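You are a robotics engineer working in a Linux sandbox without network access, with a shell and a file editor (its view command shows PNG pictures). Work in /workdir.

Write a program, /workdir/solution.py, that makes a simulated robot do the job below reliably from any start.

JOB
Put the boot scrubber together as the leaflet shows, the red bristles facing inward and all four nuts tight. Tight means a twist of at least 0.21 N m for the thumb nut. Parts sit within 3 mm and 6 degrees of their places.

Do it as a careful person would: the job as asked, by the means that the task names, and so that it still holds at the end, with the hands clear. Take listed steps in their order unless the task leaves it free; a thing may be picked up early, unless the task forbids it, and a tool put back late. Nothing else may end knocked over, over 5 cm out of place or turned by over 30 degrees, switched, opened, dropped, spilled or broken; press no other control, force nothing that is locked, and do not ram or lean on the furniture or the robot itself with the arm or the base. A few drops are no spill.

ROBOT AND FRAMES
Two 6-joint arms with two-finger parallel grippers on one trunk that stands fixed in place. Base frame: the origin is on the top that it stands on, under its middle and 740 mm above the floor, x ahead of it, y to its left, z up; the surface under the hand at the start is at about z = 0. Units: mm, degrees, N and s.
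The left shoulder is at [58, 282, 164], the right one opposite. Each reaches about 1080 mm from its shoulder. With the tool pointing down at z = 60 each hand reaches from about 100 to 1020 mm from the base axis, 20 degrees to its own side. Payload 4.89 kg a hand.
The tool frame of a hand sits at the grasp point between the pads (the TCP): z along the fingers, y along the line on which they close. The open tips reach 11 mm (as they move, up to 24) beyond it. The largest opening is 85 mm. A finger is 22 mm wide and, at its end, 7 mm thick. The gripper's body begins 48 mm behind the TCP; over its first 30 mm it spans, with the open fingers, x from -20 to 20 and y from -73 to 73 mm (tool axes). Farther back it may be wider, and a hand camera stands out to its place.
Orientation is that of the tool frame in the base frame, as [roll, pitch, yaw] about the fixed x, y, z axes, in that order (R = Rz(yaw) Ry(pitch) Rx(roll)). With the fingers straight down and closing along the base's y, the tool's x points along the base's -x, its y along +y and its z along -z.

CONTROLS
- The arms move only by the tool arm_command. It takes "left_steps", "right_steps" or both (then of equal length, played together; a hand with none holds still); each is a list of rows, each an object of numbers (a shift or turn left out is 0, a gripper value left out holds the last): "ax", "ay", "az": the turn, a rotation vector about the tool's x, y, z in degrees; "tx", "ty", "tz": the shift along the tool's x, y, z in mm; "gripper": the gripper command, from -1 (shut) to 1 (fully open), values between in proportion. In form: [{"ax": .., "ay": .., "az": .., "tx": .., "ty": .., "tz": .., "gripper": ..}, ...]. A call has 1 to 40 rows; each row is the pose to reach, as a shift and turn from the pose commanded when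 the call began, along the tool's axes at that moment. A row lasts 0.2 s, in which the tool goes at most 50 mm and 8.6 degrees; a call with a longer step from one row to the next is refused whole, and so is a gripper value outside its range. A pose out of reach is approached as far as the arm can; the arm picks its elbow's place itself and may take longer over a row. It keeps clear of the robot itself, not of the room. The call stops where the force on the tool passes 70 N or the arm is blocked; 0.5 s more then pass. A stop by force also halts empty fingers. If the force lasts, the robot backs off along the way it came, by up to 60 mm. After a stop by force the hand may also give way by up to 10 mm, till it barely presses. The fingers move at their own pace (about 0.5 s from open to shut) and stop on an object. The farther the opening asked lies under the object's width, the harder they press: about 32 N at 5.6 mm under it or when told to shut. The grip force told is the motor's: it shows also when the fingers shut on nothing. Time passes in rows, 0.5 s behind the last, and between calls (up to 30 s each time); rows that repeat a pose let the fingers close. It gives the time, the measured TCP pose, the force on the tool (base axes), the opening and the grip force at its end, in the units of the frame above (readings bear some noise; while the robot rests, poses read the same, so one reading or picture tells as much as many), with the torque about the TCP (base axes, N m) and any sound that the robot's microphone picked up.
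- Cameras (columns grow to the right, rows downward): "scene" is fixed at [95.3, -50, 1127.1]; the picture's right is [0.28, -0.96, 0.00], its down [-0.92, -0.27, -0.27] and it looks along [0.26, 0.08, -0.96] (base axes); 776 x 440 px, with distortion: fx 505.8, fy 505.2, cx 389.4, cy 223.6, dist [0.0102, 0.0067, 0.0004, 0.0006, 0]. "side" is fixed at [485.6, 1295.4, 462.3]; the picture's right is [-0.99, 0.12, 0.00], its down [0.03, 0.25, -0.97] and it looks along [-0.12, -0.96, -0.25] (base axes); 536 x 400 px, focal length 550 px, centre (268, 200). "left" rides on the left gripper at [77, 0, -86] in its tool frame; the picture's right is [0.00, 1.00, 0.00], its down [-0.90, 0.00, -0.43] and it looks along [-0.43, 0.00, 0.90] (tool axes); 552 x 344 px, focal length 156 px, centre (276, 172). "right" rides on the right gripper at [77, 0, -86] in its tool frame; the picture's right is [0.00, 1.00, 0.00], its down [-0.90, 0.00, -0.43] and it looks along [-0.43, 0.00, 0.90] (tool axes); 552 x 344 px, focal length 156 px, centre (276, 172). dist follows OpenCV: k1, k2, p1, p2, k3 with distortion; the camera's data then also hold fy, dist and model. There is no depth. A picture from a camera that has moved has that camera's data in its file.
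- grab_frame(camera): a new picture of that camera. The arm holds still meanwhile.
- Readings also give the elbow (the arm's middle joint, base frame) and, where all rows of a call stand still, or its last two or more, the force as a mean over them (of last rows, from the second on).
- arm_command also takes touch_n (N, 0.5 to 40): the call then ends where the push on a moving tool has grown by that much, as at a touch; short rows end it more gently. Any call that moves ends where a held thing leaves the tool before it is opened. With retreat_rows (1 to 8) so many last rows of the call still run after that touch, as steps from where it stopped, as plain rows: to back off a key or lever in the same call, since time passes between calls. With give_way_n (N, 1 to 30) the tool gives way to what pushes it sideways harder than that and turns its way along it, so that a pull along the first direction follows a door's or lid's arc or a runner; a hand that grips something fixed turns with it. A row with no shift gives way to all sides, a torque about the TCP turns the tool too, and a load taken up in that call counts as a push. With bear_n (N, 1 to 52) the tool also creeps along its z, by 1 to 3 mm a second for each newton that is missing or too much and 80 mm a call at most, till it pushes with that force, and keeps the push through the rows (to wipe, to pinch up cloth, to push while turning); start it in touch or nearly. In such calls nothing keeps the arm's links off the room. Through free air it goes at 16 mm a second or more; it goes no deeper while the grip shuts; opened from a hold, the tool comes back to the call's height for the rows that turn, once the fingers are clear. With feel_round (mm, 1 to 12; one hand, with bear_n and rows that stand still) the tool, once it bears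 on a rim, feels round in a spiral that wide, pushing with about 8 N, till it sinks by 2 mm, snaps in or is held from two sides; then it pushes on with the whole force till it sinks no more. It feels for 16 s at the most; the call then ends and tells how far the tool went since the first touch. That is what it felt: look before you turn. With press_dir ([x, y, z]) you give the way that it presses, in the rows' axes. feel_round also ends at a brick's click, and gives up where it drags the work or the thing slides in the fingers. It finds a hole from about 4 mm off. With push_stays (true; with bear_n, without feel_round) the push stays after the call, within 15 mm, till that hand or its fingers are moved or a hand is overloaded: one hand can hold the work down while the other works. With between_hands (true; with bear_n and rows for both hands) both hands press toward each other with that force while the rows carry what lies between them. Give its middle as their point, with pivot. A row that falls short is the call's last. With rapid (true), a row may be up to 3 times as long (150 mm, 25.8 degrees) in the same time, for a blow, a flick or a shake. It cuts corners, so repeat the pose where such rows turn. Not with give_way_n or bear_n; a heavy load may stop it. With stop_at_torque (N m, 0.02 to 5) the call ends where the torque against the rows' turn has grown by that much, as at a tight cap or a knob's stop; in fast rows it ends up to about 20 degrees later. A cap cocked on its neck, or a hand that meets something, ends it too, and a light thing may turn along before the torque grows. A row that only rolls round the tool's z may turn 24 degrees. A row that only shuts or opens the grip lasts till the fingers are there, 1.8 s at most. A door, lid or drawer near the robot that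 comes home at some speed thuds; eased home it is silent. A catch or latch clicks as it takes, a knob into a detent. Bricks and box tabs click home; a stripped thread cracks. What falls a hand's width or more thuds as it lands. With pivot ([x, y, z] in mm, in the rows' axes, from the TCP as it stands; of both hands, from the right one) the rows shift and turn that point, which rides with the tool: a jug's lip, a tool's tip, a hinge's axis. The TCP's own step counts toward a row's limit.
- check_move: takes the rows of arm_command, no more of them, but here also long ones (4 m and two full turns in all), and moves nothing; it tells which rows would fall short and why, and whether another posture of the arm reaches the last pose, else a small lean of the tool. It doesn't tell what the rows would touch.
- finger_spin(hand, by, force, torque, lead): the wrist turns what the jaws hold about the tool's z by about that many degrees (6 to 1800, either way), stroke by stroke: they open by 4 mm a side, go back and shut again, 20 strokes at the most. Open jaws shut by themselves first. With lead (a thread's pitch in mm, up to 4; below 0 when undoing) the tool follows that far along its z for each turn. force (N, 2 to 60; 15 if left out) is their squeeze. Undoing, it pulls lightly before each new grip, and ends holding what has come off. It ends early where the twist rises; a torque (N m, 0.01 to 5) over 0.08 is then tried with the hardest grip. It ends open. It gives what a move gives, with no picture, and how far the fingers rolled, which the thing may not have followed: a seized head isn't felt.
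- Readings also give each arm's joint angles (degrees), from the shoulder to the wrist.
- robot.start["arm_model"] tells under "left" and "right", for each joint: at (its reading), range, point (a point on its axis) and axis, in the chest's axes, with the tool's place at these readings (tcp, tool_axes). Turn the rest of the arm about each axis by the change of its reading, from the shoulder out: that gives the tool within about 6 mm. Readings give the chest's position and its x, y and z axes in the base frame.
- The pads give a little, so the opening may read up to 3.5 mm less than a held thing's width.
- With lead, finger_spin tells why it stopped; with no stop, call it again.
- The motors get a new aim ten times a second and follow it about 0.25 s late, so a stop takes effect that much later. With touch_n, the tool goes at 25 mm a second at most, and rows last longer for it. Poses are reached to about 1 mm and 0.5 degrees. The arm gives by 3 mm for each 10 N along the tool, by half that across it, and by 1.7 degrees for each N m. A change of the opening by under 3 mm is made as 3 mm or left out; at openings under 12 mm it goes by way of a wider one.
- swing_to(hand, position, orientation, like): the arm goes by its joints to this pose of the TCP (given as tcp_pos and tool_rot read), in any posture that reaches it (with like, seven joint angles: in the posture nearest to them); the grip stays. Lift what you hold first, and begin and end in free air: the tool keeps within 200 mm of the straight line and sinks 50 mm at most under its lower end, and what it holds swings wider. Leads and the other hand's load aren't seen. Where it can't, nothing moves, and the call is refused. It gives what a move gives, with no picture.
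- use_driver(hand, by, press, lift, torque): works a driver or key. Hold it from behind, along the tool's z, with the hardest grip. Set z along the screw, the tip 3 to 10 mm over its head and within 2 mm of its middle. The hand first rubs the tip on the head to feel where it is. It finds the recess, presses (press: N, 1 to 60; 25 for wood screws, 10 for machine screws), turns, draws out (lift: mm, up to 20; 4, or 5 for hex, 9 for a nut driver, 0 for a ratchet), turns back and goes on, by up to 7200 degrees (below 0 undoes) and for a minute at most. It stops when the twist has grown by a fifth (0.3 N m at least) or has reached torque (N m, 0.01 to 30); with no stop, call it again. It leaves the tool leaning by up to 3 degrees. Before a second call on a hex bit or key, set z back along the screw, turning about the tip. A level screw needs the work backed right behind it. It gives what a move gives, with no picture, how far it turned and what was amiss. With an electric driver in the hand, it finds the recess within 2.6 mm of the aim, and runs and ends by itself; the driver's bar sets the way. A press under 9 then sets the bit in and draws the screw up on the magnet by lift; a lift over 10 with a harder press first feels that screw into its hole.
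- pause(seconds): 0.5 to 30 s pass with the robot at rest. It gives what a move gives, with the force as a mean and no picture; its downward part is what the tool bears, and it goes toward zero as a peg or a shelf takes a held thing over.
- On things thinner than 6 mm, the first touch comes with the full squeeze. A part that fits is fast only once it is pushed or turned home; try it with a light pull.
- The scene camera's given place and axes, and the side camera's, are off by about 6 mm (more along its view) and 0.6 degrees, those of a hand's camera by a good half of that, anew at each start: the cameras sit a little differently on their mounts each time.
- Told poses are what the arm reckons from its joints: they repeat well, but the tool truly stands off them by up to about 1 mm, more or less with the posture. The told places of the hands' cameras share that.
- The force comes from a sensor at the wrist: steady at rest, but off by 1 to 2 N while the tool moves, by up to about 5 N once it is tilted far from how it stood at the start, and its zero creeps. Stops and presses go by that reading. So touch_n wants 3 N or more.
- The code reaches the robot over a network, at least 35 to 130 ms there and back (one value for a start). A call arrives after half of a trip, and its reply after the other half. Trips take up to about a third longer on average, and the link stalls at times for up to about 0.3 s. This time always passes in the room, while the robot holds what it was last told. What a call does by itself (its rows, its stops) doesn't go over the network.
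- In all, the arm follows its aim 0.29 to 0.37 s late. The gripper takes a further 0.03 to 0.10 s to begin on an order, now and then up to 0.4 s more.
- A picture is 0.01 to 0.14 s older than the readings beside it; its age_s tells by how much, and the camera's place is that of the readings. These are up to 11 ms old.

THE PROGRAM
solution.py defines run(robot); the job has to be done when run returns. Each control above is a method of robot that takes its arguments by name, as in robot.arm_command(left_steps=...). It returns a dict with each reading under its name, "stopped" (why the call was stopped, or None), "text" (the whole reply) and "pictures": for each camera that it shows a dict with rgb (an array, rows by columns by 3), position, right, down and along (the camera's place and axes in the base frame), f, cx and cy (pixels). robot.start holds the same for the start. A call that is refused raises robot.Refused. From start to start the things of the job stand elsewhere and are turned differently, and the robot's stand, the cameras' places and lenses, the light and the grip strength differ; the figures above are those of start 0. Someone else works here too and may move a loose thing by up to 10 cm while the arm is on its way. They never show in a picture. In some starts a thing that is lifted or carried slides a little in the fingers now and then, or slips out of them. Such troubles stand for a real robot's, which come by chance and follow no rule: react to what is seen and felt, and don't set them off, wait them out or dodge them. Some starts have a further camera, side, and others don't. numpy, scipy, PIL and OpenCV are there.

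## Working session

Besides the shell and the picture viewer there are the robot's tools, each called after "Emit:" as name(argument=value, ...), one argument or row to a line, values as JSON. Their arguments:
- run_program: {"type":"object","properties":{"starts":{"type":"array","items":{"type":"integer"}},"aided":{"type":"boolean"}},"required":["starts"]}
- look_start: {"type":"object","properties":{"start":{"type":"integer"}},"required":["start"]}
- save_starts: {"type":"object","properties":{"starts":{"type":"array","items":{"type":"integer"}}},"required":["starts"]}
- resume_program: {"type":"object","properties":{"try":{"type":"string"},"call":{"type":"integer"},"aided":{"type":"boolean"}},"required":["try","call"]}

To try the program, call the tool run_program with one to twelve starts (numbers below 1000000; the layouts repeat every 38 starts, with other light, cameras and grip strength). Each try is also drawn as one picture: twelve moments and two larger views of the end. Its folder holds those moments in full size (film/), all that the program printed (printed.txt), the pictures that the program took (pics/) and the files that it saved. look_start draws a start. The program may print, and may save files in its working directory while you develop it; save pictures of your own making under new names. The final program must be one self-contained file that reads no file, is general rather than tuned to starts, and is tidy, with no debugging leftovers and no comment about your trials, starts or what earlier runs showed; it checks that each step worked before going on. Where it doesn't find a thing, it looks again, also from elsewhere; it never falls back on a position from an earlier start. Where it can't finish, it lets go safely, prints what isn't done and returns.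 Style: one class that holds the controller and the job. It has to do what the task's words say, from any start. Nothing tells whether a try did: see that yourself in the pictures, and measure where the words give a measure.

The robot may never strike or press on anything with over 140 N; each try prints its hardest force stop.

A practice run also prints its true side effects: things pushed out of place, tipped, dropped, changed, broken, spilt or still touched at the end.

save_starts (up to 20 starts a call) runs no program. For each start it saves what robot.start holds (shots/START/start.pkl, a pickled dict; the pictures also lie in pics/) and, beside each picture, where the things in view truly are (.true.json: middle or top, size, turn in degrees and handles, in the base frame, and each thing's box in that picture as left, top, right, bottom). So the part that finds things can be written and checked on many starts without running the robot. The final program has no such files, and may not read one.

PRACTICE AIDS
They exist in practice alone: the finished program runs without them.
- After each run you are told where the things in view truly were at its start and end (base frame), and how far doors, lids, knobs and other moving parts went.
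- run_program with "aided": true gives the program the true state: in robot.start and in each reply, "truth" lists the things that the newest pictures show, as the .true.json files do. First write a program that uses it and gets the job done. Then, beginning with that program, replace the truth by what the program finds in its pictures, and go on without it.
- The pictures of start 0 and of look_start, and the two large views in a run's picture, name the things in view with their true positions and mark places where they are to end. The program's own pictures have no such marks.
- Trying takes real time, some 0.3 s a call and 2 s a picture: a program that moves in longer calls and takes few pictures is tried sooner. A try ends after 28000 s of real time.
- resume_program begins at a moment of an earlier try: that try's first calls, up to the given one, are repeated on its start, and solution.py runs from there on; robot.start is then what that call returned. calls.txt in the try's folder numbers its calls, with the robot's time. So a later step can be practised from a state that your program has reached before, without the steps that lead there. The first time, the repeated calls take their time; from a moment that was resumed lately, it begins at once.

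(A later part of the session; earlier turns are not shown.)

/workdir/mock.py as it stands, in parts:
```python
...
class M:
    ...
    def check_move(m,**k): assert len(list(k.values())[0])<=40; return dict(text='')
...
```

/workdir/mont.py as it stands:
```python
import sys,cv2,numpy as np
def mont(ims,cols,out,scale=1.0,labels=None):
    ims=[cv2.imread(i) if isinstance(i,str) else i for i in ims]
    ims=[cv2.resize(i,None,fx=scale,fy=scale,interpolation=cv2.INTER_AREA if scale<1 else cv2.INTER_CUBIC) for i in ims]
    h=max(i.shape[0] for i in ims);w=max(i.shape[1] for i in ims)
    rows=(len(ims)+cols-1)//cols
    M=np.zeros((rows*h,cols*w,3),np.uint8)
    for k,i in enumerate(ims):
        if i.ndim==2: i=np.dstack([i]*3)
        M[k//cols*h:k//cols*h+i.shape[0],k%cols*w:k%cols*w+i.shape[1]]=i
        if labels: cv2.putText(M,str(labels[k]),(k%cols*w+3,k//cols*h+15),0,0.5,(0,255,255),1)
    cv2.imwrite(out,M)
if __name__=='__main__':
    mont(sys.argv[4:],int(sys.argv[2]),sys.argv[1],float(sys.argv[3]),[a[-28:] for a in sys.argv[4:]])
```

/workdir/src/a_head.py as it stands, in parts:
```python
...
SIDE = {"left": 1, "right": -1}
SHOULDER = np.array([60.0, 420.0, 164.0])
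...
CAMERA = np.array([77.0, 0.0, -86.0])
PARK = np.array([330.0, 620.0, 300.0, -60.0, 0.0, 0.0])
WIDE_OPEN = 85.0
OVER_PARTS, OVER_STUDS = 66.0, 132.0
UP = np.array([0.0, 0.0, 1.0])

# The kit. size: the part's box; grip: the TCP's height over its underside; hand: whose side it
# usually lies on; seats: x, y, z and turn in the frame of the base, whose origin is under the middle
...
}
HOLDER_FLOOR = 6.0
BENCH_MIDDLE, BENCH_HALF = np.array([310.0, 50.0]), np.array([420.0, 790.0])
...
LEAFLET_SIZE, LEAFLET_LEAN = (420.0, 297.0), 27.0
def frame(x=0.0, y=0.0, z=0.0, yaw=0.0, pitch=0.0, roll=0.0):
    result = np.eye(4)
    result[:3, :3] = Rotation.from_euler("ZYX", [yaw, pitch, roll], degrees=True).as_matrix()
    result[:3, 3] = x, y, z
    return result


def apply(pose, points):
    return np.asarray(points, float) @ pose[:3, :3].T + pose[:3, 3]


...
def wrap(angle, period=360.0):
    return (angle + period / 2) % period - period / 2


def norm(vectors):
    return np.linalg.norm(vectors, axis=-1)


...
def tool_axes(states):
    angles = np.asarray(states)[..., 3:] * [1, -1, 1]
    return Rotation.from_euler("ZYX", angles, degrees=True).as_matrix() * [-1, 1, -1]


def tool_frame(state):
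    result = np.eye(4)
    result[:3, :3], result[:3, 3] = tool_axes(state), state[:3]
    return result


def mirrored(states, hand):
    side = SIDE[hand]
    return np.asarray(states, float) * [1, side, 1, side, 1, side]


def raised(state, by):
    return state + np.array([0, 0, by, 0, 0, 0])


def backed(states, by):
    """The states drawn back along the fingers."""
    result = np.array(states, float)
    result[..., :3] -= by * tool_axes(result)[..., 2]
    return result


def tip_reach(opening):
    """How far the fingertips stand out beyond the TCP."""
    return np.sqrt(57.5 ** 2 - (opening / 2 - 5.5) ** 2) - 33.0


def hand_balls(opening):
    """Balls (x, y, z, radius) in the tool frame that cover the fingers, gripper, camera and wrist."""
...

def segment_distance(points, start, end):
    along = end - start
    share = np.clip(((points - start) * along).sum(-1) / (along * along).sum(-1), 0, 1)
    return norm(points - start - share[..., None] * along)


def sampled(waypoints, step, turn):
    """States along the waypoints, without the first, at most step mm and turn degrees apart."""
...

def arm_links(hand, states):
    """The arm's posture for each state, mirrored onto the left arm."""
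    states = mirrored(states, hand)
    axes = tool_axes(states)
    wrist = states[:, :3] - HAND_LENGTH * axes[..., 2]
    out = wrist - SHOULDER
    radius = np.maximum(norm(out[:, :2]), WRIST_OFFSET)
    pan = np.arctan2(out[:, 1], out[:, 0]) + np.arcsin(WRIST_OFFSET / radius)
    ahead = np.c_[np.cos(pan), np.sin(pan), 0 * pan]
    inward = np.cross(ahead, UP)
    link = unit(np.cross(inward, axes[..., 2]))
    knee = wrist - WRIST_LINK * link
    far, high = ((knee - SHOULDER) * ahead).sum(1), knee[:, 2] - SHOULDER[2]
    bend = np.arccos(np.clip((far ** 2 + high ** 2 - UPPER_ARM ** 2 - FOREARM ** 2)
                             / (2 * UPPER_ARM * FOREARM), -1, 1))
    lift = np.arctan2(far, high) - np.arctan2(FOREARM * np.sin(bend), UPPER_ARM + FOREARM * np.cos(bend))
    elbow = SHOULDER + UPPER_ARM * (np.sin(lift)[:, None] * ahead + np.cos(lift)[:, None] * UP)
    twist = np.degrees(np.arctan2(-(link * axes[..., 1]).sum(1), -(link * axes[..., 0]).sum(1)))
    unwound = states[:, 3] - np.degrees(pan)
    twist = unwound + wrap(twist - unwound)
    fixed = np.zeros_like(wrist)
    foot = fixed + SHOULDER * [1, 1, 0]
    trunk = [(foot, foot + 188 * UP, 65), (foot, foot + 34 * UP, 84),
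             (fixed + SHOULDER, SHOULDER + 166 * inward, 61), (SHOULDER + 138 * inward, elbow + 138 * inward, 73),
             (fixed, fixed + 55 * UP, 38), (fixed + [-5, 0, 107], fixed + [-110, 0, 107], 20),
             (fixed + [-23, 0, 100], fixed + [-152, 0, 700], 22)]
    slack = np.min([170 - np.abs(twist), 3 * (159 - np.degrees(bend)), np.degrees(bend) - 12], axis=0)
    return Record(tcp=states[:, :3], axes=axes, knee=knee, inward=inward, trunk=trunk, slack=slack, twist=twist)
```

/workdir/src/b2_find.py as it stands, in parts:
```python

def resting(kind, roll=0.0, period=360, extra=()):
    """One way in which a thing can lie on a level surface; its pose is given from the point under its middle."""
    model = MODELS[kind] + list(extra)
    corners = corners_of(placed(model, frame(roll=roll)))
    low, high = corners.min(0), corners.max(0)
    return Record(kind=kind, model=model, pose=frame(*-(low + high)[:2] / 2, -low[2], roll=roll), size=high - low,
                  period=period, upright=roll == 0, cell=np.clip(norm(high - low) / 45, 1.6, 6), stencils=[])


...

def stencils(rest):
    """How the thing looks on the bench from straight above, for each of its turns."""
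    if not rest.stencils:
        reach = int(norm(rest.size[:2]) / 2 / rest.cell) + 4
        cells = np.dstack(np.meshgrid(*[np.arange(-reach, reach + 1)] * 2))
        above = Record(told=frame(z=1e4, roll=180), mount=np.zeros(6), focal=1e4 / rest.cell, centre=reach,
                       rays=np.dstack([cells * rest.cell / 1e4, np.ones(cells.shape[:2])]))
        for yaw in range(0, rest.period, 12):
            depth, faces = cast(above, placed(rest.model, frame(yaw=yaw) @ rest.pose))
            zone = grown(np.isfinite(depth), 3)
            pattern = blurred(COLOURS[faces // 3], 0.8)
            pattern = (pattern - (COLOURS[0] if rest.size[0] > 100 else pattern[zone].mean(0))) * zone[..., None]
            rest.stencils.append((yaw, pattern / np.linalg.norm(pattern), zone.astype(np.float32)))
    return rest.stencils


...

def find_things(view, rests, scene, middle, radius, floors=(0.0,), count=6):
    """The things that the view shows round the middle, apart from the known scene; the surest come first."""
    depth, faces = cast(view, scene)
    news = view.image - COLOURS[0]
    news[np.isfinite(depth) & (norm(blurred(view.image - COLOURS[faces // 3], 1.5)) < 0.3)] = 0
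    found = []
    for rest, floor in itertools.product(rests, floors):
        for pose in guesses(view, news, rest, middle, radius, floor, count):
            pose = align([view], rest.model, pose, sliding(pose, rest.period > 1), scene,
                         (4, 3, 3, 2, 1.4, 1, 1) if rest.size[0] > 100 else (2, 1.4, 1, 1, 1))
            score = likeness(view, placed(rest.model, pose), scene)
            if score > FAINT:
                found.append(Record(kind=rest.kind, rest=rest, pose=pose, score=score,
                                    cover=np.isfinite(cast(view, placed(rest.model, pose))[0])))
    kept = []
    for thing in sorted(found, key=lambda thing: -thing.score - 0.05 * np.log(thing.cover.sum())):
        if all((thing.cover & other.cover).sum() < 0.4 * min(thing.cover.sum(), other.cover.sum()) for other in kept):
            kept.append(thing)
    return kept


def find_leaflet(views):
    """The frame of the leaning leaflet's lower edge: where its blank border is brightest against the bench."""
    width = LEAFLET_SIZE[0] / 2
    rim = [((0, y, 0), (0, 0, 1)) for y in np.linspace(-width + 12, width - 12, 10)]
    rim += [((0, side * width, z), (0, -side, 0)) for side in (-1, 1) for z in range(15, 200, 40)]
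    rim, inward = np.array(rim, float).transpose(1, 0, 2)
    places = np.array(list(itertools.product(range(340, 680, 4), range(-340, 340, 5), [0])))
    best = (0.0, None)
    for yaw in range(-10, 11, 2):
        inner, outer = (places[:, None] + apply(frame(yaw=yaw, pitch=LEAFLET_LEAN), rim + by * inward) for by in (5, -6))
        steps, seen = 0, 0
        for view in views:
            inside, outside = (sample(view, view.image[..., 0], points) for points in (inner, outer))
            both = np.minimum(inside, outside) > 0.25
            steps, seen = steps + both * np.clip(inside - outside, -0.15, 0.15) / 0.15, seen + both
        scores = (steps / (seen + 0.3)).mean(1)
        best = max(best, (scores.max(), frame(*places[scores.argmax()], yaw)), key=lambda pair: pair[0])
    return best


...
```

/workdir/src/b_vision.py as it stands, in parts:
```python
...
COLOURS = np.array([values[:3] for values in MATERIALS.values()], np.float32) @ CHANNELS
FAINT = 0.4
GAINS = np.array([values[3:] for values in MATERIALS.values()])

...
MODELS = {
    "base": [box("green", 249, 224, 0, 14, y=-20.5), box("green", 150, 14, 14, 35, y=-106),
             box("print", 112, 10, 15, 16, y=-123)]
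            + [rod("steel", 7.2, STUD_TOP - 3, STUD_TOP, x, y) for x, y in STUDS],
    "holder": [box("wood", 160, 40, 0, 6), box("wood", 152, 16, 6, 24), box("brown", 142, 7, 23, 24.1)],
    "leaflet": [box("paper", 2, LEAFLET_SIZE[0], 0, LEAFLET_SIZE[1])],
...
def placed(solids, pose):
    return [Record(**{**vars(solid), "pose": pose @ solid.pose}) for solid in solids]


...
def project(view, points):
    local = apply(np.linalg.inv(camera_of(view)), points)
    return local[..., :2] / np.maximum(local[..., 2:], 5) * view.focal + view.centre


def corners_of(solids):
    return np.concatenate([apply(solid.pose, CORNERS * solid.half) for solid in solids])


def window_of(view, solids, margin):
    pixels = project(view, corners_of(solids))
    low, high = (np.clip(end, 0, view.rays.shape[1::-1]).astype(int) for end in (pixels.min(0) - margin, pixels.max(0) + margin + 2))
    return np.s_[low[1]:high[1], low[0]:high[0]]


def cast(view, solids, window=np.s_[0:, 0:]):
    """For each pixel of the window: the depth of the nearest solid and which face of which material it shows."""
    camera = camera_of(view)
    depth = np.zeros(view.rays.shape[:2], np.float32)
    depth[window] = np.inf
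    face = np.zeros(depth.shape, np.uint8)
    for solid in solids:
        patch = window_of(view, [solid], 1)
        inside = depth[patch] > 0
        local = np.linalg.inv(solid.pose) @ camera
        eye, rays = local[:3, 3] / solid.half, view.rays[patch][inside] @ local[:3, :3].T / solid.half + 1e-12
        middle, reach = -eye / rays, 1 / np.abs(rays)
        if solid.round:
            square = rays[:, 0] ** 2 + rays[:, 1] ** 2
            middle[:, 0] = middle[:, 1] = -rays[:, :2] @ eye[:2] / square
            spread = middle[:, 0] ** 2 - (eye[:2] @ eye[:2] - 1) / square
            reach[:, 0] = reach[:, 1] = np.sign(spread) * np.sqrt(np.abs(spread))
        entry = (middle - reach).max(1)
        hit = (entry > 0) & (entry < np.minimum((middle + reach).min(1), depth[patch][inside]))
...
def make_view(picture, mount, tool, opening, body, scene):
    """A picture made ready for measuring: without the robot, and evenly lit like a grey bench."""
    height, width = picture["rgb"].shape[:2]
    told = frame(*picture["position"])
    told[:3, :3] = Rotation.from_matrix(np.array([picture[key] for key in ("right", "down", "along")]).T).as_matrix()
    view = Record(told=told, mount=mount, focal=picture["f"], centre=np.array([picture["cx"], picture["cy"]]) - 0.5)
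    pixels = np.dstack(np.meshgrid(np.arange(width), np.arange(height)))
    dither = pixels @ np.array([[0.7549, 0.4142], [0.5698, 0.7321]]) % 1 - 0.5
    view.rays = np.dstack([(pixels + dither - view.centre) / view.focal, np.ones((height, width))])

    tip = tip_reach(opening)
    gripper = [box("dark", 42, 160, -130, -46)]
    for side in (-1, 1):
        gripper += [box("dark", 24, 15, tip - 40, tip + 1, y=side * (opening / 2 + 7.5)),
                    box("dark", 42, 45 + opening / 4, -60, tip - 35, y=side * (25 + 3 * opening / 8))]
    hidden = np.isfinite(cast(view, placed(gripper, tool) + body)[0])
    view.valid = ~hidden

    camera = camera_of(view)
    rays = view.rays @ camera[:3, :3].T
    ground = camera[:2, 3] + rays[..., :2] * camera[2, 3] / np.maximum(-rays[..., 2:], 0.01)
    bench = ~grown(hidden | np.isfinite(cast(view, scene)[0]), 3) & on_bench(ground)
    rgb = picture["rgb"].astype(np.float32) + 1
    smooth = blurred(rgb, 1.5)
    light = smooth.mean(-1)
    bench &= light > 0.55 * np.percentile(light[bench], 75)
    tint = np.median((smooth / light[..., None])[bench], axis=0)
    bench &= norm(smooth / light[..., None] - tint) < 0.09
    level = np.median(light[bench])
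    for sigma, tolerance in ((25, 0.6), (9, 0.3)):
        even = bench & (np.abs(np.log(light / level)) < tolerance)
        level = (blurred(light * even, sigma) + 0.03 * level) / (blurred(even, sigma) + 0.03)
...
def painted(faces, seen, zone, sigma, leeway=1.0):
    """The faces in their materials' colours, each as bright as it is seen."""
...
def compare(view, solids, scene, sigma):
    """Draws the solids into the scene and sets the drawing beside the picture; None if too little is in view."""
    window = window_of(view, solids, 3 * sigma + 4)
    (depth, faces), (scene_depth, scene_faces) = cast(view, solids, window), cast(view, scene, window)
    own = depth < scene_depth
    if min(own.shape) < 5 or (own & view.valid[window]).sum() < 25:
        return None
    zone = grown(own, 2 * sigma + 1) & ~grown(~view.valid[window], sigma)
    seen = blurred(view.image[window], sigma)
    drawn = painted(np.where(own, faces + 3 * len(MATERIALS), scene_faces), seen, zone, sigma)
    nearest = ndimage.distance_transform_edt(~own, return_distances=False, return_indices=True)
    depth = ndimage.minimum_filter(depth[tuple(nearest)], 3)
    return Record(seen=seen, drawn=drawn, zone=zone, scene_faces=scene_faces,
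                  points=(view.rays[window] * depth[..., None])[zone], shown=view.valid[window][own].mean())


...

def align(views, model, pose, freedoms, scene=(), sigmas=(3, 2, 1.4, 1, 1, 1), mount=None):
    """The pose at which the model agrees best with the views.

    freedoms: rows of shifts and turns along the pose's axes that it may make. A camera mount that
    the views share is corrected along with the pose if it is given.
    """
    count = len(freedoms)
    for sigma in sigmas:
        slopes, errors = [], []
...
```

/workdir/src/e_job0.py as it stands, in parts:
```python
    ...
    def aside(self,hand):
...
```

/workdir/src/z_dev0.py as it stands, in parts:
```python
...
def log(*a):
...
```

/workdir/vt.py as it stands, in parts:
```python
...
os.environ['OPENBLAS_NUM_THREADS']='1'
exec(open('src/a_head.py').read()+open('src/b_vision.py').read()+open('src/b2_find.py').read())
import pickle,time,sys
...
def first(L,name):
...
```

```bash
cd /workdir && mkdir -p old && cp -r src old/src_009 && python - <<'E'
import re
s=open('src/a_head.py').read()
s=s.replace("PARK = np.array([330.0, 620.0, 300.0, -60.0, 0.0, 0.0])","""PARK = np.array([200.0, 860.0, 230.0, 0.0, 0.0, 0.0])
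LOOKOUTS = np.array([[350, 620, 260, -90, 0, 0], [380, 370, 260, -90, 0, 0], [330, 100, 260, -90, 0, 0]], float)""")
a=s.index("# The kit."); b=s.index("HOLDER_FLOOR = 6.0")
s=s[:a]+'''# The kit, in the leaflet's order. size: the part's box; seats: x, y, z and turn in the frame of the
# base, whose origin is under the middle pocket; period: the turn after which it fits again; entry: the
# height of its underside where it first meets the base; proud: how high it may seem to sit when it is in.
BASE_TOP, BRISTLE_TOP, STUD_TOP = 16.0, 61.0, 114.0
STUDS = [(100, -58), (100, 58), (-100, 58), (-100, -58)]
KIT = {
    "sole brush": Record(size=(130, 36, 45), round=False, period=180, entry=25.0, proud=3.0,
                         seats=[(0, y, BASE_TOP, 0) for y in (58, -58, 0)]),
    "mud plate": Record(size=(140, 5, 52), round=False, period=180, entry=36.0, proud=14.0,
                        seats=[(0, -106, BASE_TOP, 0)]),
    "spacer sleeve": Record(size=(22, 22, 46), round=True, period=15, entry=STUD_TOP, proud=14.0,
                            seats=[(x, y, BASE_TOP, 0) for x, y in STUDS]),
    "side brush": Record(size=(160, 54, 36), round=False, period=360, entry=STUD_TOP, proud=4.0,
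                         seats=[(87, 0, 62, 90), (-87, 0, 62, -90)]),
    "thumb nut": Record(size=(33, 33, 19), round=True, period=15, entry=STUD_TOP, proud=3.0,
                        seats=[(x, y, 105.5, 0) for x, y in STUDS]),
}
'''+s[b:]
a=s.index("def tool_frame"); b=s.index("def mirrored")
s=s[:a]+'''def tool_frame(states):
    states = np.asarray(states, float)
    result = np.zeros(states.shape[:-1] + (4, 4)) + np.eye(4)
    result[..., :3, :3], result[..., :3, 3] = tool_axes(states), states[..., :3]
    return result


def state_of(tools):
    angles = Rotation.from_matrix(tools[..., :3, :3] * [-1, 1, -1]).as_euler("ZYX", degrees=True)
    return np.concatenate([tools[..., :3, 3], angles * [1, -1, 1]], -1)


def tilt_of(pose):
    return np.degrees(np.arccos(min(pose[2, 2], 1.0)))


def apart(one, other):
    """The distance between two poses, seen from above."""
    return norm((one - other)[:2, 3])


def other_hand(hand):
    return "left" if hand == "right" else "right"


'''+s[b:]
s=s.replace("\n\n\n\ndef arm_links","\n\n\ndef arm_links")
s=s.replace('''def segment_distance(''','''def load_balls(load):
    """Small balls in the tool frame along the edges and the underside of a held part."""
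    if load is None:
        return np.zeros((0, 4))
    length, width, height = KIT[load.kind].size
    xs, ys = (np.linspace(2 - side / 2, side / 2 - 2, side // 12 + 2) for side in (length, width))
    points = [*itertools.product(xs, ys, [2]), *itertools.product(xs[[0, -1]], ys[[0, -1]], [height - 2])]
    return np.c_[apply(load.held, points), np.full(len(points), 2.0)]


def carried(states, balls):
    """Where the middle of each ball is in each state."""
    return states[:, :3] + np.einsum("nij,kj->kni", tool_axes(states), balls[:, :3])


def lowest(states, balls):
    return (carried(states, balls)[..., 2] - balls[:, 3:]).min(0)


def holding_states(pose, held, step):
    """The states in which a part, held like this, has the pose, turned about the vertical by multiples of step."""
    states = state_of(pose @ np.linalg.inv(held)) + np.outer(np.arange(-360, 361, step), [0, 0, 0, 1, 0, 0])
    states[:, :3] = pose[:3, 3] - tool_axes(states) @ held[:3, 3]
    return states[np.abs(states[:, 3]) < 290]


def segment_distance(''')
s=s.replace("return Record(tcp=states[:, :3], axes=axes, knee=knee, inward=inward, trunk=trunk, slack=slack, twist=twist)","return Record(knee=knee, inward=inward, trunk=trunk, slack=slack)")
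open('src/a_head.py','w').write(s)

s=open('src/b2_find.py').read()
a=s.index("def resting"); b=s.index("def stencils")
s=s[:a]+'''def resting(kind, period, width=0, tip=0.0, pitch=0, roll=0, releases=(), extra=()):
    """One way in which a thing can lie on a level surface; its pose is given from the point under its middle.

    period: the turn after which it looks the same; width: across the fingers; tip: the height to which
    they reach down; releases: each a pitch and roll at which to let go of it so that it lies better.
    """
    model = MODELS[kind] + list(extra)
    corners = corners_of(placed(model, frame(pitch=pitch, roll=roll)))
    low, high = corners.min(0), corners.max(0)
    return Record(kind=kind, model=model, pose=frame(*-(low + high)[:2] / 2, -low[2], 0, pitch, roll), size=high - low,
                  period=period, width=width, tip=tip, upright=not (pitch or roll), lean=pitch / 2,
                  releases=[*releases, (pitch, roll)], cell=np.clip(norm(high - low) / 45, 1.6, 6), stencils=[])


BASE = resting("base", 360)
RESTS = [
    resting("sole brush", 180, 36, 8),
    resting("sole brush", 360, 45, 20, roll=95, releases=[(0, 30)]),
    resting("sole brush", 180, 36, 24, roll=180, releases=[(0, 118), (0, -118)]),
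    resting("mud plate", 180, 5, 29.5, extra=placed(MODELS["holder"], frame(z=-HOLDER_FLOOR))),
    resting("mud plate", 360, 52, 1.5, roll=90),
    resting("spacer sleeve", 1, 22, 28),
    resting("spacer sleeve", 180, 22, 3, pitch=90, releases=[(0, 0), (180, 0)]),
    resting("side brush", 360, 54, 9.5),
    resting("side brush", 180, 36, 14, roll=90, releases=[(0, 30), (0, 150)]),
    resting("side brush", 180, 36, 30, roll=-90, releases=[(0, -30), (0, -150)]),
    resting("thumb nut", 1, 33, 3.5),
    resting("thumb nut", 180, 33, 4, pitch=90, releases=[(0, 0), (180, 0)]),
]


def grasp_states(part, leans, slides=(0,)):
    """Tool states that hold the part where it lies, with the fingers' lowest corners at the same height."""
    rest = part.rest
    local = np.array([[slide, 0, rest.tip + 10 + 7 * np.sin(np.radians(abs(lean))), turn, lean, 0]
                      for turn in range(0, 360, 15 if rest.period == 1 else 180) for lean in leans for slide in slides])
    states = state_of(part.pose @ np.linalg.inv(rest.pose) @ tool_frame(backed(local, tip_reach(rest.width) - 10)))
    states = np.concatenate([states + [0, 0, 0, turn, 0, 0] for turn in (-360, 0, 360)])
    return states[np.abs(states[:, 3]) < 290]


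def middle_of(part):
    return apply(part.pose, [0, 0, KIT[part.kind].size[2] / 2])


def solids_of(things):
    return [solid for thing in things for solid in placed(thing.rest.model, thing.pose)]


'''+s[b:]
s=s.replace('''def find_things(view, rests, scene, middle, radius, floors=(0.0,), count=6):
    """The things that the view shows round the middle, apart from the known scene; the surest come first."""''','''def find_things(view, rests, scene, middle, radius, floors=(0.0,), count=6):
    """Whatever the view may show round the middle, apart from the known scene."""''')
a=s.index("                found.append(Record(kind=rest.kind"); b=s.index("def find_leaflet")
s=s[:a]+'''                found.append(Record(kind=rest.kind, rest=rest, pose=pose, score=score))
    return found


def without_rivals(view, things):
    """Of things that claim the same part of the picture, keeps the one that explains it best."""
    covers = [np.isfinite(cast(view, solids_of([thing]))[0]) for thing in things]
    areas = np.array([cover.sum() + 1 for cover in covers])
    kept = []
    for i in np.argsort([-thing.score for thing in things] - 0.05 * np.log(areas)):
        if all((covers[i] & covers[k]).sum() < 0.4 * min(areas[i], areas[k]) for k in kept):
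            kept.append(i)
    return [things[i] for i in kept]


'''+s[b:]
open('src/b2_find.py','w').write(s)

s=open('src/b_vision.py').read()
a=s.index("    return Record(seen=seen"); b=s.index("def align")
s=s[:a]+'''    pixels = project(view, corners_of(solids))
    framed = np.prod(np.ptp(np.clip(pixels, 0, view.rays.shape[1::-1]), axis=0) / np.ptp(pixels, axis=0))
    return Record(seen=seen, drawn=drawn, zone=zone, scene_faces=scene_faces,
                  points=(view.rays[window] * depth[..., None])[zone], shown=view.valid[window][own].mean() * framed)


def in_sight(view, solids):
    """Which share of the solids is in the picture and not behind the robot."""
    match = compare(view, solids, [], 1.0)
    return match.shown if match else 0.0


def likeness(view, solids, scene):
    """Which share of the picture's difference from the known scene the solids explain (1 at best)."""
    match = compare(view, solids, scene, 1.0)
    if match is None:
        return 0.0
    without = painted(match.scene_faces, match.seen, match.zone, 1.0, leeway=5)
    rest, whole = (((match.seen - image)[match.zone] ** 2).mean() + 2.5e-4 for image in (match.drawn, without))
    return (1 - rest / whole) * min(1.0, 0.4 + match.shown)


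'''+s[b:]
s=s.replace("view = Record(told=told, mount=mount, focal","view = Record(told=told, mount=mount, tool=tool, focal")
s=s.replace("""    rgb = picture["rgb"].astype(np.float32) + 1
""","""    bench |= bench.sum() < 500
    rgb = picture["rgb"].astype(np.float32) + 1
""")
s=s.replace("FAINT = 0.4\n","FAINT, LIKELY, CLEAR = 0.4, 0.55, 0.7\n")
open('src/b_vision.py','w').write(s)
E
cat > src/c_class.py <<'E'


class BootScrubberJob:
    def __init__(self, robot):
        self.robot = robot
        self.reading = dict(robot.start)
        self.state = {hand: self.measured_state(hand) for hand in SIDE}
        self.load = dict.fromkeys(SIDE)
        self.mount = {hand: np.zeros(6) for hand in SIDE}
        self.base = {}
        self.leaflet = self.holder = None
        self.loose, self.fitted, self.vacant, self.unsearched = [], [], [], []
        self.done = []

    # ---------------------------------------------------------------- driving the arms

    def call(self, control, **arguments):
        reply = getattr(self.robot, control)(**arguments)
        self.reading.update(reply)
        return reply

    def measured_state(self, hand):
        state = state_of(frame(*self.reading[hand + "_tcp_pos"], *self.reading[hand + "_tool_rot"][::-1]))
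        joints = self.reading[hand + "_joint angles"]
        unwound = SIDE[hand] * (joints[6] - joints[0])
        state[3] = unwound + wrap(state[3] - unwound)
        return state

    def width(self, hand):
        return self.reading[hand + "_gripper_width"]

    def holds(self, hand):
        """Whether the fingers are still as far apart as their load is wide."""
        load = self.load[hand]
        return load is not None and 0.75 * load.rest.width - 2 < self.width(hand) < load.rest.width + 5

    def rows(self, hand, states):
        start, axes = self.state[hand], tool_axes(self.state[hand])
        shifts = (states[:, :3] - start[:3]) @ axes
        turns = Rotation.from_matrix(axes.T @ tool_axes(states)).as_rotvec(degrees=True)
        return [dict(zip(("tx", "ty", "tz", "ax", "ay", "az"), row)) for row in np.c_[shifts, turns].tolist()]

    def move(self, hand, goal, step=45.0, opening=None, **options):
        """Goes straight to the goal; tells whether it got there."""
        states = sampled([self.state[hand], goal], step, 8.0)
        for batch in np.array_split(states, len(states) // (21 if step > 10 else 40) + 1):
            rows = self.rows(hand, batch)
            if opening is not None:
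                rows[0]["gripper"] = 2 * opening / WIDE_OPEN - 1
            reply = self.call("arm_command", **{hand + "_steps": rows}, **options)
            reached = self.measured_state(hand)
            if reply["stopped"] or np.abs(reached - batch[-1]).max() > 6:
                self.state[hand] = reached
                return False
            self.state[hand] = batch[-1]
        return True

    def feel_toward(self, hand, goal, force=6.0):
        """Goes slowly and stops at a touch; tells whether it got to the goal without one."""
        return self.move(hand, goal, step=4.5, touch_n=force)

    def settle(self, hand):
        self.call("pause", seconds=0.5)
        self.state[hand] = self.measured_state(hand)

    def grip(self, hand, opening):
        self.call("arm_command", **{hand + "_steps": [{"gripper": 2 * opening / WIDE_OPEN - 1}]})

    def let_go(self, hand, spare=7.0, back=75.0):
        self.grip(hand, max(self.load[hand].rest.width, self.width(hand)) + spare)
        self.load[hand] = None
        self.move(hand, backed(self.state[hand], back), step=15.0)

    # ---------------------------------------------------------------- keeping clear

    def arm_room(self, hand, states, opening, load=None):
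        """By how much each state keeps clear of the joints' ends and of the robot itself."""
        arm = arm_links(hand, states)
        half = opening / 2
        balls = [(0, 0, z, 44) for z in (-90, -130, -170)] + [(0, 0, -255, 34), (86, 0, -100, 11)]
        balls += [(0, side * y, z, 17) for side in (-1, 1) for y, z in ((half - 1, 2), (half + 11, -28), (half / 2 + 36, -67))]
        balls = np.r_[balls, load_balls(load) - [0, 0, 0, 10]]
        points = np.r_[carried(states, balls) * [1, SIDE[hand], 1], [arm.knee, arm.knee - 145 * arm.inward]]
        radii = np.r_[balls[:, 3], 47, 54][:, None]
        gaps = [(segment_distance(points, a, b) - radii).min(0) - r for a, b, r in arm.trunk]
        return np.minimum(np.min(gaps, axis=0) - 15, 2 * arm.slack)

    def obstacles(self, hand, skip=None):
        """Boxes (frame of the underside, size, round or not) around everything on the bench."""
        boxes = [(part.pose, KIT[part.kind].size, KIT[part.kind].round) for part in self.loose if part is not skip]
        if self.base:
            base = self.base[hand]
            boxes += [(base @ frame(*seat), KIT[kind].size, KIT[kind].round) for kind, seat in self.fitted]
            boxes += [(base @ frame(x, y), (9, 9, STUD_TOP), True) for x, y in STUDS]
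            boxes += [(base @ frame(y=-20.5), (250, 225, BASE_TOP), False), (base @ frame(y=-106), (152, 17, 36), False)]
        holders = [part.pose @ frame(z=-HOLDER_FLOOR) for part in self.loose if part.kind == "mud plate" and part.rest.upright]
        for holder in holders + [self.holder] * (self.holder is not None):
            boxes += [(holder, (160, 40, HOLDER_FLOOR), False), (holder, (152, 16, 24), False)]
        if self.leaflet is not None:
            boxes += [(self.leaflet @ frame(pitch=LEAFLET_LEAN), (12, LEAFLET_SIZE[0] + 10, LEAFLET_SIZE[1]), False),
                      (self.leaflet @ frame(x=135), (110, LEAFLET_SIZE[0], 150), False),
                      (frame(x=self.leaflet[0, 3] + 395), (400, 4000, 1500), False)]
        return boxes

    def clearance(self, hand, points, skip=None):
        """How far each point is from the nearest thing on the bench."""
        room = np.full(points.shape[:-1], 200.0)
        for pose, size, is_round in self.obstacles(hand, skip):
            half = np.array(size) / 2
            local = (points - pose[:3, 3]) @ pose[:3, :3] - half * UP
            beyond = np.abs(local) - half
            if is_round:
                beyond = np.stack([norm(local[..., :2]) - half[0], beyond[..., 2]], -1)
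            room = np.minimum(room, norm(np.maximum(beyond, 0)) + np.minimum(beyond.max(-1), 0))
        return room

    def hand_room(self, hand, states, opening, load=None, skip=None):
        """By how much the hand, its load, the wrist and the shoulder keep clear of the things."""
        arm, balls = arm_links(hand, states), np.r_[hand_balls(opening), load_balls(load)]
        joints = np.array([arm.knee, arm.knee - 145 * arm.inward, SHOULDER + 158 * arm.inward]) * [1, SIDE[hand], 1]
        room = self.clearance(hand, np.r_[carried(states, balls), joints], skip)
        return (room - np.r_[balls[:, 3], 60, 60, 52][:, None]).min(0)

    def routes(self, hand, goal, opening):
        """Simple ways to the goal that pass over the things; short ones that also clear the studs come first."""
        start, load = self.state[hand], self.load[hand]
        hubs = [None] + [mirrored([x, y, 0, 0, 0, 0], hand) for x, y in ((330, 200), (400, 420), (230, 130), (330, 650))]
        ways = [[start, goal]]
        for height, hub, rise, sink in itertools.product((0, 130, 160, 195, 260, 330), hubs, (1, 0), (1, 0)):
            height = height or max(start[2], goal[2])
            way = [start] + [raised(start, height - start[2])] * (rise * int(height > start[2] + 2))
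            if hub is not None:
                way.append(np.r_[hub[:2], height, (start[3] + goal[3]) / 2, 0, 0])
            ways.append(way + [raised(goal, height - goal[2])] * (sink * int(height > goal[2] + 2)) + [goal])
        ways = {np.array(way).tobytes(): way for way in ways}.values()
        low_ways = []
        for way in sorted(ways, key=effort):
            states = np.r_[[start], sampled(way, 10.0, 5.0)]
            away = [norm((states - end)[:, :2]) + np.abs(states - end)[:, 3:].sum(1) for end in (start, goal)]
            low = lowest(states, np.r_[hand_balls(opening), load_balls(load)])
            climb = np.minimum(low[0] + 3 * np.maximum(away[0] - 6, 0), low[-1] + 3 * np.maximum(away[1] - 6, 0)) - 1
            if (low < np.minimum(climb, OVER_PARTS + (SAG if load else 0))).any():
                continue
            room = self.arm_room(hand, states, opening, load)
            if room.min() < min(8, room[0] - 1, room[-1] - 1):
                continue
            room = self.hand_room(hand, states, opening, load)
            spare = np.minimum(min(room[0] - 2, 3) + 0.25 * away[0], min(room[-1] - 2, 3) + 0.25 * away[1])
            if (room < np.minimum(spare, 18)).any():
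                continue
            if norm((goal - start)[:2]) < 130 or (low >= np.minimum(climb, OVER_STUDS)).all():
                yield way
            else:
                low_ways.append(way)
        yield from low_ways

    def way_to(self, hand, goal, opening, onward=()):
        """The first route that the controller would follow, also on to the onward states; or None."""
        for way in itertools.islice(self.routes(hand, goal, max(self.width(hand), opening or 0)), 8):
            rows = self.rows(hand, sampled([*way, *onward], 150.0, 45.0))
            if "would fall short" not in self.robot.check_move(**{hand + "_steps": rows})["text"]:
                return way[1:]
        return None

    def travel(self, hand, goal, opening=None, onward=()):
        """Takes the hand to the goal with the other one out of the way; tells whether it got there."""
        if goal[1] * SIDE[hand] < PARK[1]:
            self.park(other_hand(hand))
        way = self.way_to(hand, goal, opening, onward)
        return way is not None and all(self.move(hand, state, opening=opening) for state in way)

    def park(self, hand):
        if self.state[hand][1] * SIDE[hand] < PARK[1] - 10:
            self.travel(hand, mirrored(PARK, hand))
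E
cat > src/d_plan.py <<'E'

    # ---------------------------------------------------------------- choosing grasps and places

    def rate_grasps(self, hand, part, states):
        """A merit for each way to take the part (below 0: not possible) and the opening to come with."""
        merit, openings = np.full(len(states), -1.0), np.zeros(len(states))
        for spare in (18, 12, 8):
            opening = part.rest.width + spare
            approach = [backed(states, by) for by in (0, 20, 45, 75)]
            arm = np.min([self.arm_room(hand, s, opening) for s in approach], axis=0)
            keep = np.flatnonzero((arm > 0) & (lowest(states, hand_balls(opening)) > 1))
            if not len(keep):
                continue
            room = np.min([self.hand_room(hand, s[keep], opening, skip=part) for s in approach], axis=0)
            value = 50 + 3 * np.minimum(room, 7) + 0.3 * np.minimum(room, 25) + np.minimum(arm[keep], 15) + 0.7 * spare
            better = (value > merit[keep]) & (room > 1)
            merit[keep[better]], openings[keep[better]] = value[better], opening
        return merit, openings

    def seat_states(self, hand, kind, seat, held):
        """The tool states that put a part, held like this, into the seat; the best come first."""
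        spec = KIT[kind]
        states = holding_states(self.base[hand] @ frame(*seat), held, spec.period)
        opening, turns = (50, (-70, -45, -20, 0, 20)) if kind == "thumb nut" else (spec.size[1] + 7, (0,))
        passed = [states + [0, 0, z, turn, 0, 0] for z in (0, spec.entry + HOVER - seat[2]) for turn in turns]
        arm = np.min([self.arm_room(hand, s, opening) for s in passed], axis=0)
        room = np.min([self.hand_room(hand, s, opening) for s in passed], axis=0)
        merit = 3 * np.minimum(room, 12) + np.minimum(arm, 25) - np.abs(states[:, 3] - self.state[hand][3]) / 30
        return [states[i] for i in np.argsort(-merit) if arm[i] > 0 and room[i] > -3]

    def grasps(self, hand, part, seat):
        """Ways to take the part: first those that serve to fit it, then those that serve to set it aside."""
        rest = part.rest
        slides = (0,) if KIT[part.kind].round else (0, -20, 20, -40, 40)
        for plain in (True, False) if rest.upright else (False,):
            states = grasp_states(part, [0]) if plain else grasp_states(part, [-45, 45, *range(-50, 51, 10)], slides)
            merit, openings = self.rate_grasps(hand, part, states)
            merit *= 1 - np.abs(np.abs(states[:, 4]) - rest.lean) / 160 - norm((states[:, :3] - middle_of(part))[:, :2]) / 800
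            order = np.argsort(np.abs(states[:, 3] - self.state[hand][3]) / 30 - merit)
            offered = []
            for i in order[merit[order] > 0]:
                if len(offered) > 4 or any(norm(states[i] - state) < 18 for state in offered):
                    continue
                held = np.linalg.inv(tool_frame(states[i])) @ part.pose
                direct = plain or rest.upright and part.kind == "mud plate"
                if not direct or self.seat_states(hand, part.kind, seat, held):
                    offered.append(states[i])
                    yield Record(state=states[i], opening=openings[i], held=held, direct=direct, merit=merit[i] + 100 * plain)

    def aside_states(self, hand, pitch, roll):
        """States that set the load down with this pitch and roll on a free part of the bench; the best come first."""
        load = self.load[hand]
        opening = load.rest.width + 7
        turns = holding_states(frame(pitch=pitch, roll=roll), load.held, 30)
        under_part, under_hand = (lowest(turns[:1], balls)[0] for balls in (load_balls(load), hand_balls(opening)))
        if tool_axes(turns[0])[2, 2] > -0.35 or under_hand < under_part - 9:
            return []
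        spots = np.array(list(itertools.product(range(170, 530, 25), range(-450, 451, 25), [10])), float)
        spots = spots[norm(np.abs(spots[:, :2]) - SHOULDER[:2]) > 290]
        free = self.clearance(hand, spots) - max(KIT[load.kind].size) / 2
        worth = np.minimum(free, 45) - norm(spots[:, :2] - self.state[hand][:2]) / 15
        best = np.argsort(-worth)[:24]
        states = np.concatenate([turns + [x, y, -min(under_part, under_hand - 1.5), 0, 0, 0] for x, y, _ in spots[best]])
        passed = [states, raised(states, 70), backed(states, 75)]
        arm = np.min([self.arm_room(hand, s, opening, load) for s in passed], axis=0)
        room = np.min([self.hand_room(hand, s, opening, load) for s in passed], axis=0)
        merit = (np.repeat(worth[best], len(turns)) + 2 * np.minimum(room, 30) + np.minimum(arm, 40)
                 - np.abs(states[:, 3] - self.state[hand][3]) / 20)
        return [states[i] for i in np.argsort(-merit) if arm[i] > 5 and room[i] > 8]

    def viewpoints(self, hand, point, heights, offsets, heading):
        """Upright states from which the camera has the point in clear view; the best come first.

        The camera is one of the heights above the point, which lies one of the offsets toward the fingers.
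        """
        headings = wrap(heading) + np.arange(-360, 361, 15)
        options = np.array(list(itertools.product(range(len(heights)), range(len(offsets)), headings)))
        states = np.zeros((len(options), 6))
        states[:, 3] = options[:, 2]
        axes = tool_axes(states)
        height, offset = (np.take(values, options[:, i].astype(int)) for i, values in enumerate((heights, offsets)))
        eye = point + height[:, None] * UP + offset[:, None] * axes[..., 0]
        states[:, :3] = eye - axes @ CAMERA
        good = ((self.arm_room(hand, states, WIDE_OPEN, self.load[hand]) > 10) & (states[:, 2] > OVER_PARTS + 11)
                & (self.hand_room(hand, states, WIDE_OPEN, self.load[hand]) > 15))
        sight = np.linspace(point, eye, 8) * [1, SIDE[hand], 1]
        for a, b, radius in arm_links(hand, states).trunk:
            good &= segment_distance(sight[1:], a, b).min(0) > radius + 12
        cost = (60 * options[:, 0] + 45 * options[:, 1] + np.abs(wrap(options[:, 2] - heading))
                + np.abs(options[:, 2] - heading) / 20)
        return [states[i] for i in np.argsort(cost) if good[i]]
E
python - <<'E'
s=open('/workdir/src/a_head.py').read()
s=s.replace("OVER_PARTS, OVER_STUDS = 66.0, 132.0","OVER_PARTS, OVER_STUDS, SAG, HOVER = 66.0, 132.0, 13.0, 22.0")
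s=s.replace('''def arm_links(''','''def effort(waypoints):
    steps = np.diff(waypoints, axis=0)
    return (np.maximum(norm(steps[:, :3]), 5.6 * np.abs(steps[:, 3:]).sum(1)) + 0.2 * norm(steps[:, :3])).sum()


def arm_links(''')
open('/workdir/src/a_head.py','w').write(s)
E
grep -h -o "check_move.\{0,300\}\|.\{0,200\}would fall short.\{0,400\}" runs/00[1-8]*/printed.txt | sort | uniq | shuf -n 5 --random-source=vt.py
```

```text
[155, 222, 25] 71 {'stopped': None, 'text': "left hand would fall short: row 2 (row 2: the arm would meet the robot's body; short by 34.0 mm and 0.0 degrees; no clear posture reaches the last pose from here; it does with the tool turned by [-5.0, -14.0, 0.0] degrees about the base axes)", 'left hand would fall short': "row 2 (row 2: the arm would meet the robot's body; short by 34.0 mm and 0.0 degrees; no clear posture reaches the last pose from here; it does with th
[30, 0, 35] 0 {'stopped': None, 'text': "left hand would fall short: row 1, 2 (row 1: the arm would meet the robot's body; short by 41.0 mm and 0.0 degrees; no clear posture reaches the last pose from here)", 'left hand would fall short': "row 1, 2 (row 1: the arm would meet the robot's body; short by 41.0 mm and 0.0 degrees; no clear posture reaches the last pose from here)", 'pictures': {}}
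[177, 419, 55] 90 {'stopped': None, 'text': "left hand would fall short: row 1, 2 (row 1: the arm would meet the robot's body; short by 78.0 mm and 16.0 degrees; no clear posture reaches the last pose from here)", 'left hand would fall short': "row 1, 2 (row 1: the arm would meet the robot's body; short by 78.0 mm and 16.0 degrees; no clear posture reaches the last pose from here)", 'pictures': {}}
[131, 576, 35] 90 {'stopped': None, 'text': "left hand would fall short: row 1, 2 (row 1: the arm would meet the robot's body; short by 141.0 mm and 23.0 degrees; no clear posture reaches the last pose from here; it does with the tool turned by [-30.0, 0.0, 0.0] degrees about the base axes)", 'left hand would fall short': "row 1, 2 (row 1: the arm would meet the robot's body; short by 141.0 mm and 23.0 degrees; no clear posture reaches the last pose from here; it doe
[155, 222, 25] -30 {'stopped': None, 'text': "left hand would fall short: row 2 (row 2: the arm would meet the robot's body; short by 75.0 mm and 0.0 degrees; no clear posture reaches the last pose from here; it does with the tool turned by [8.0, 13.0, 0.0] degrees about the base axes)", 'left hand would fall short': "row 2 (row 2: the arm would meet the robot's body; short by 75.0 mm and 0.0 degrees; no clear posture reaches the last pose from here; it does with the 
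```

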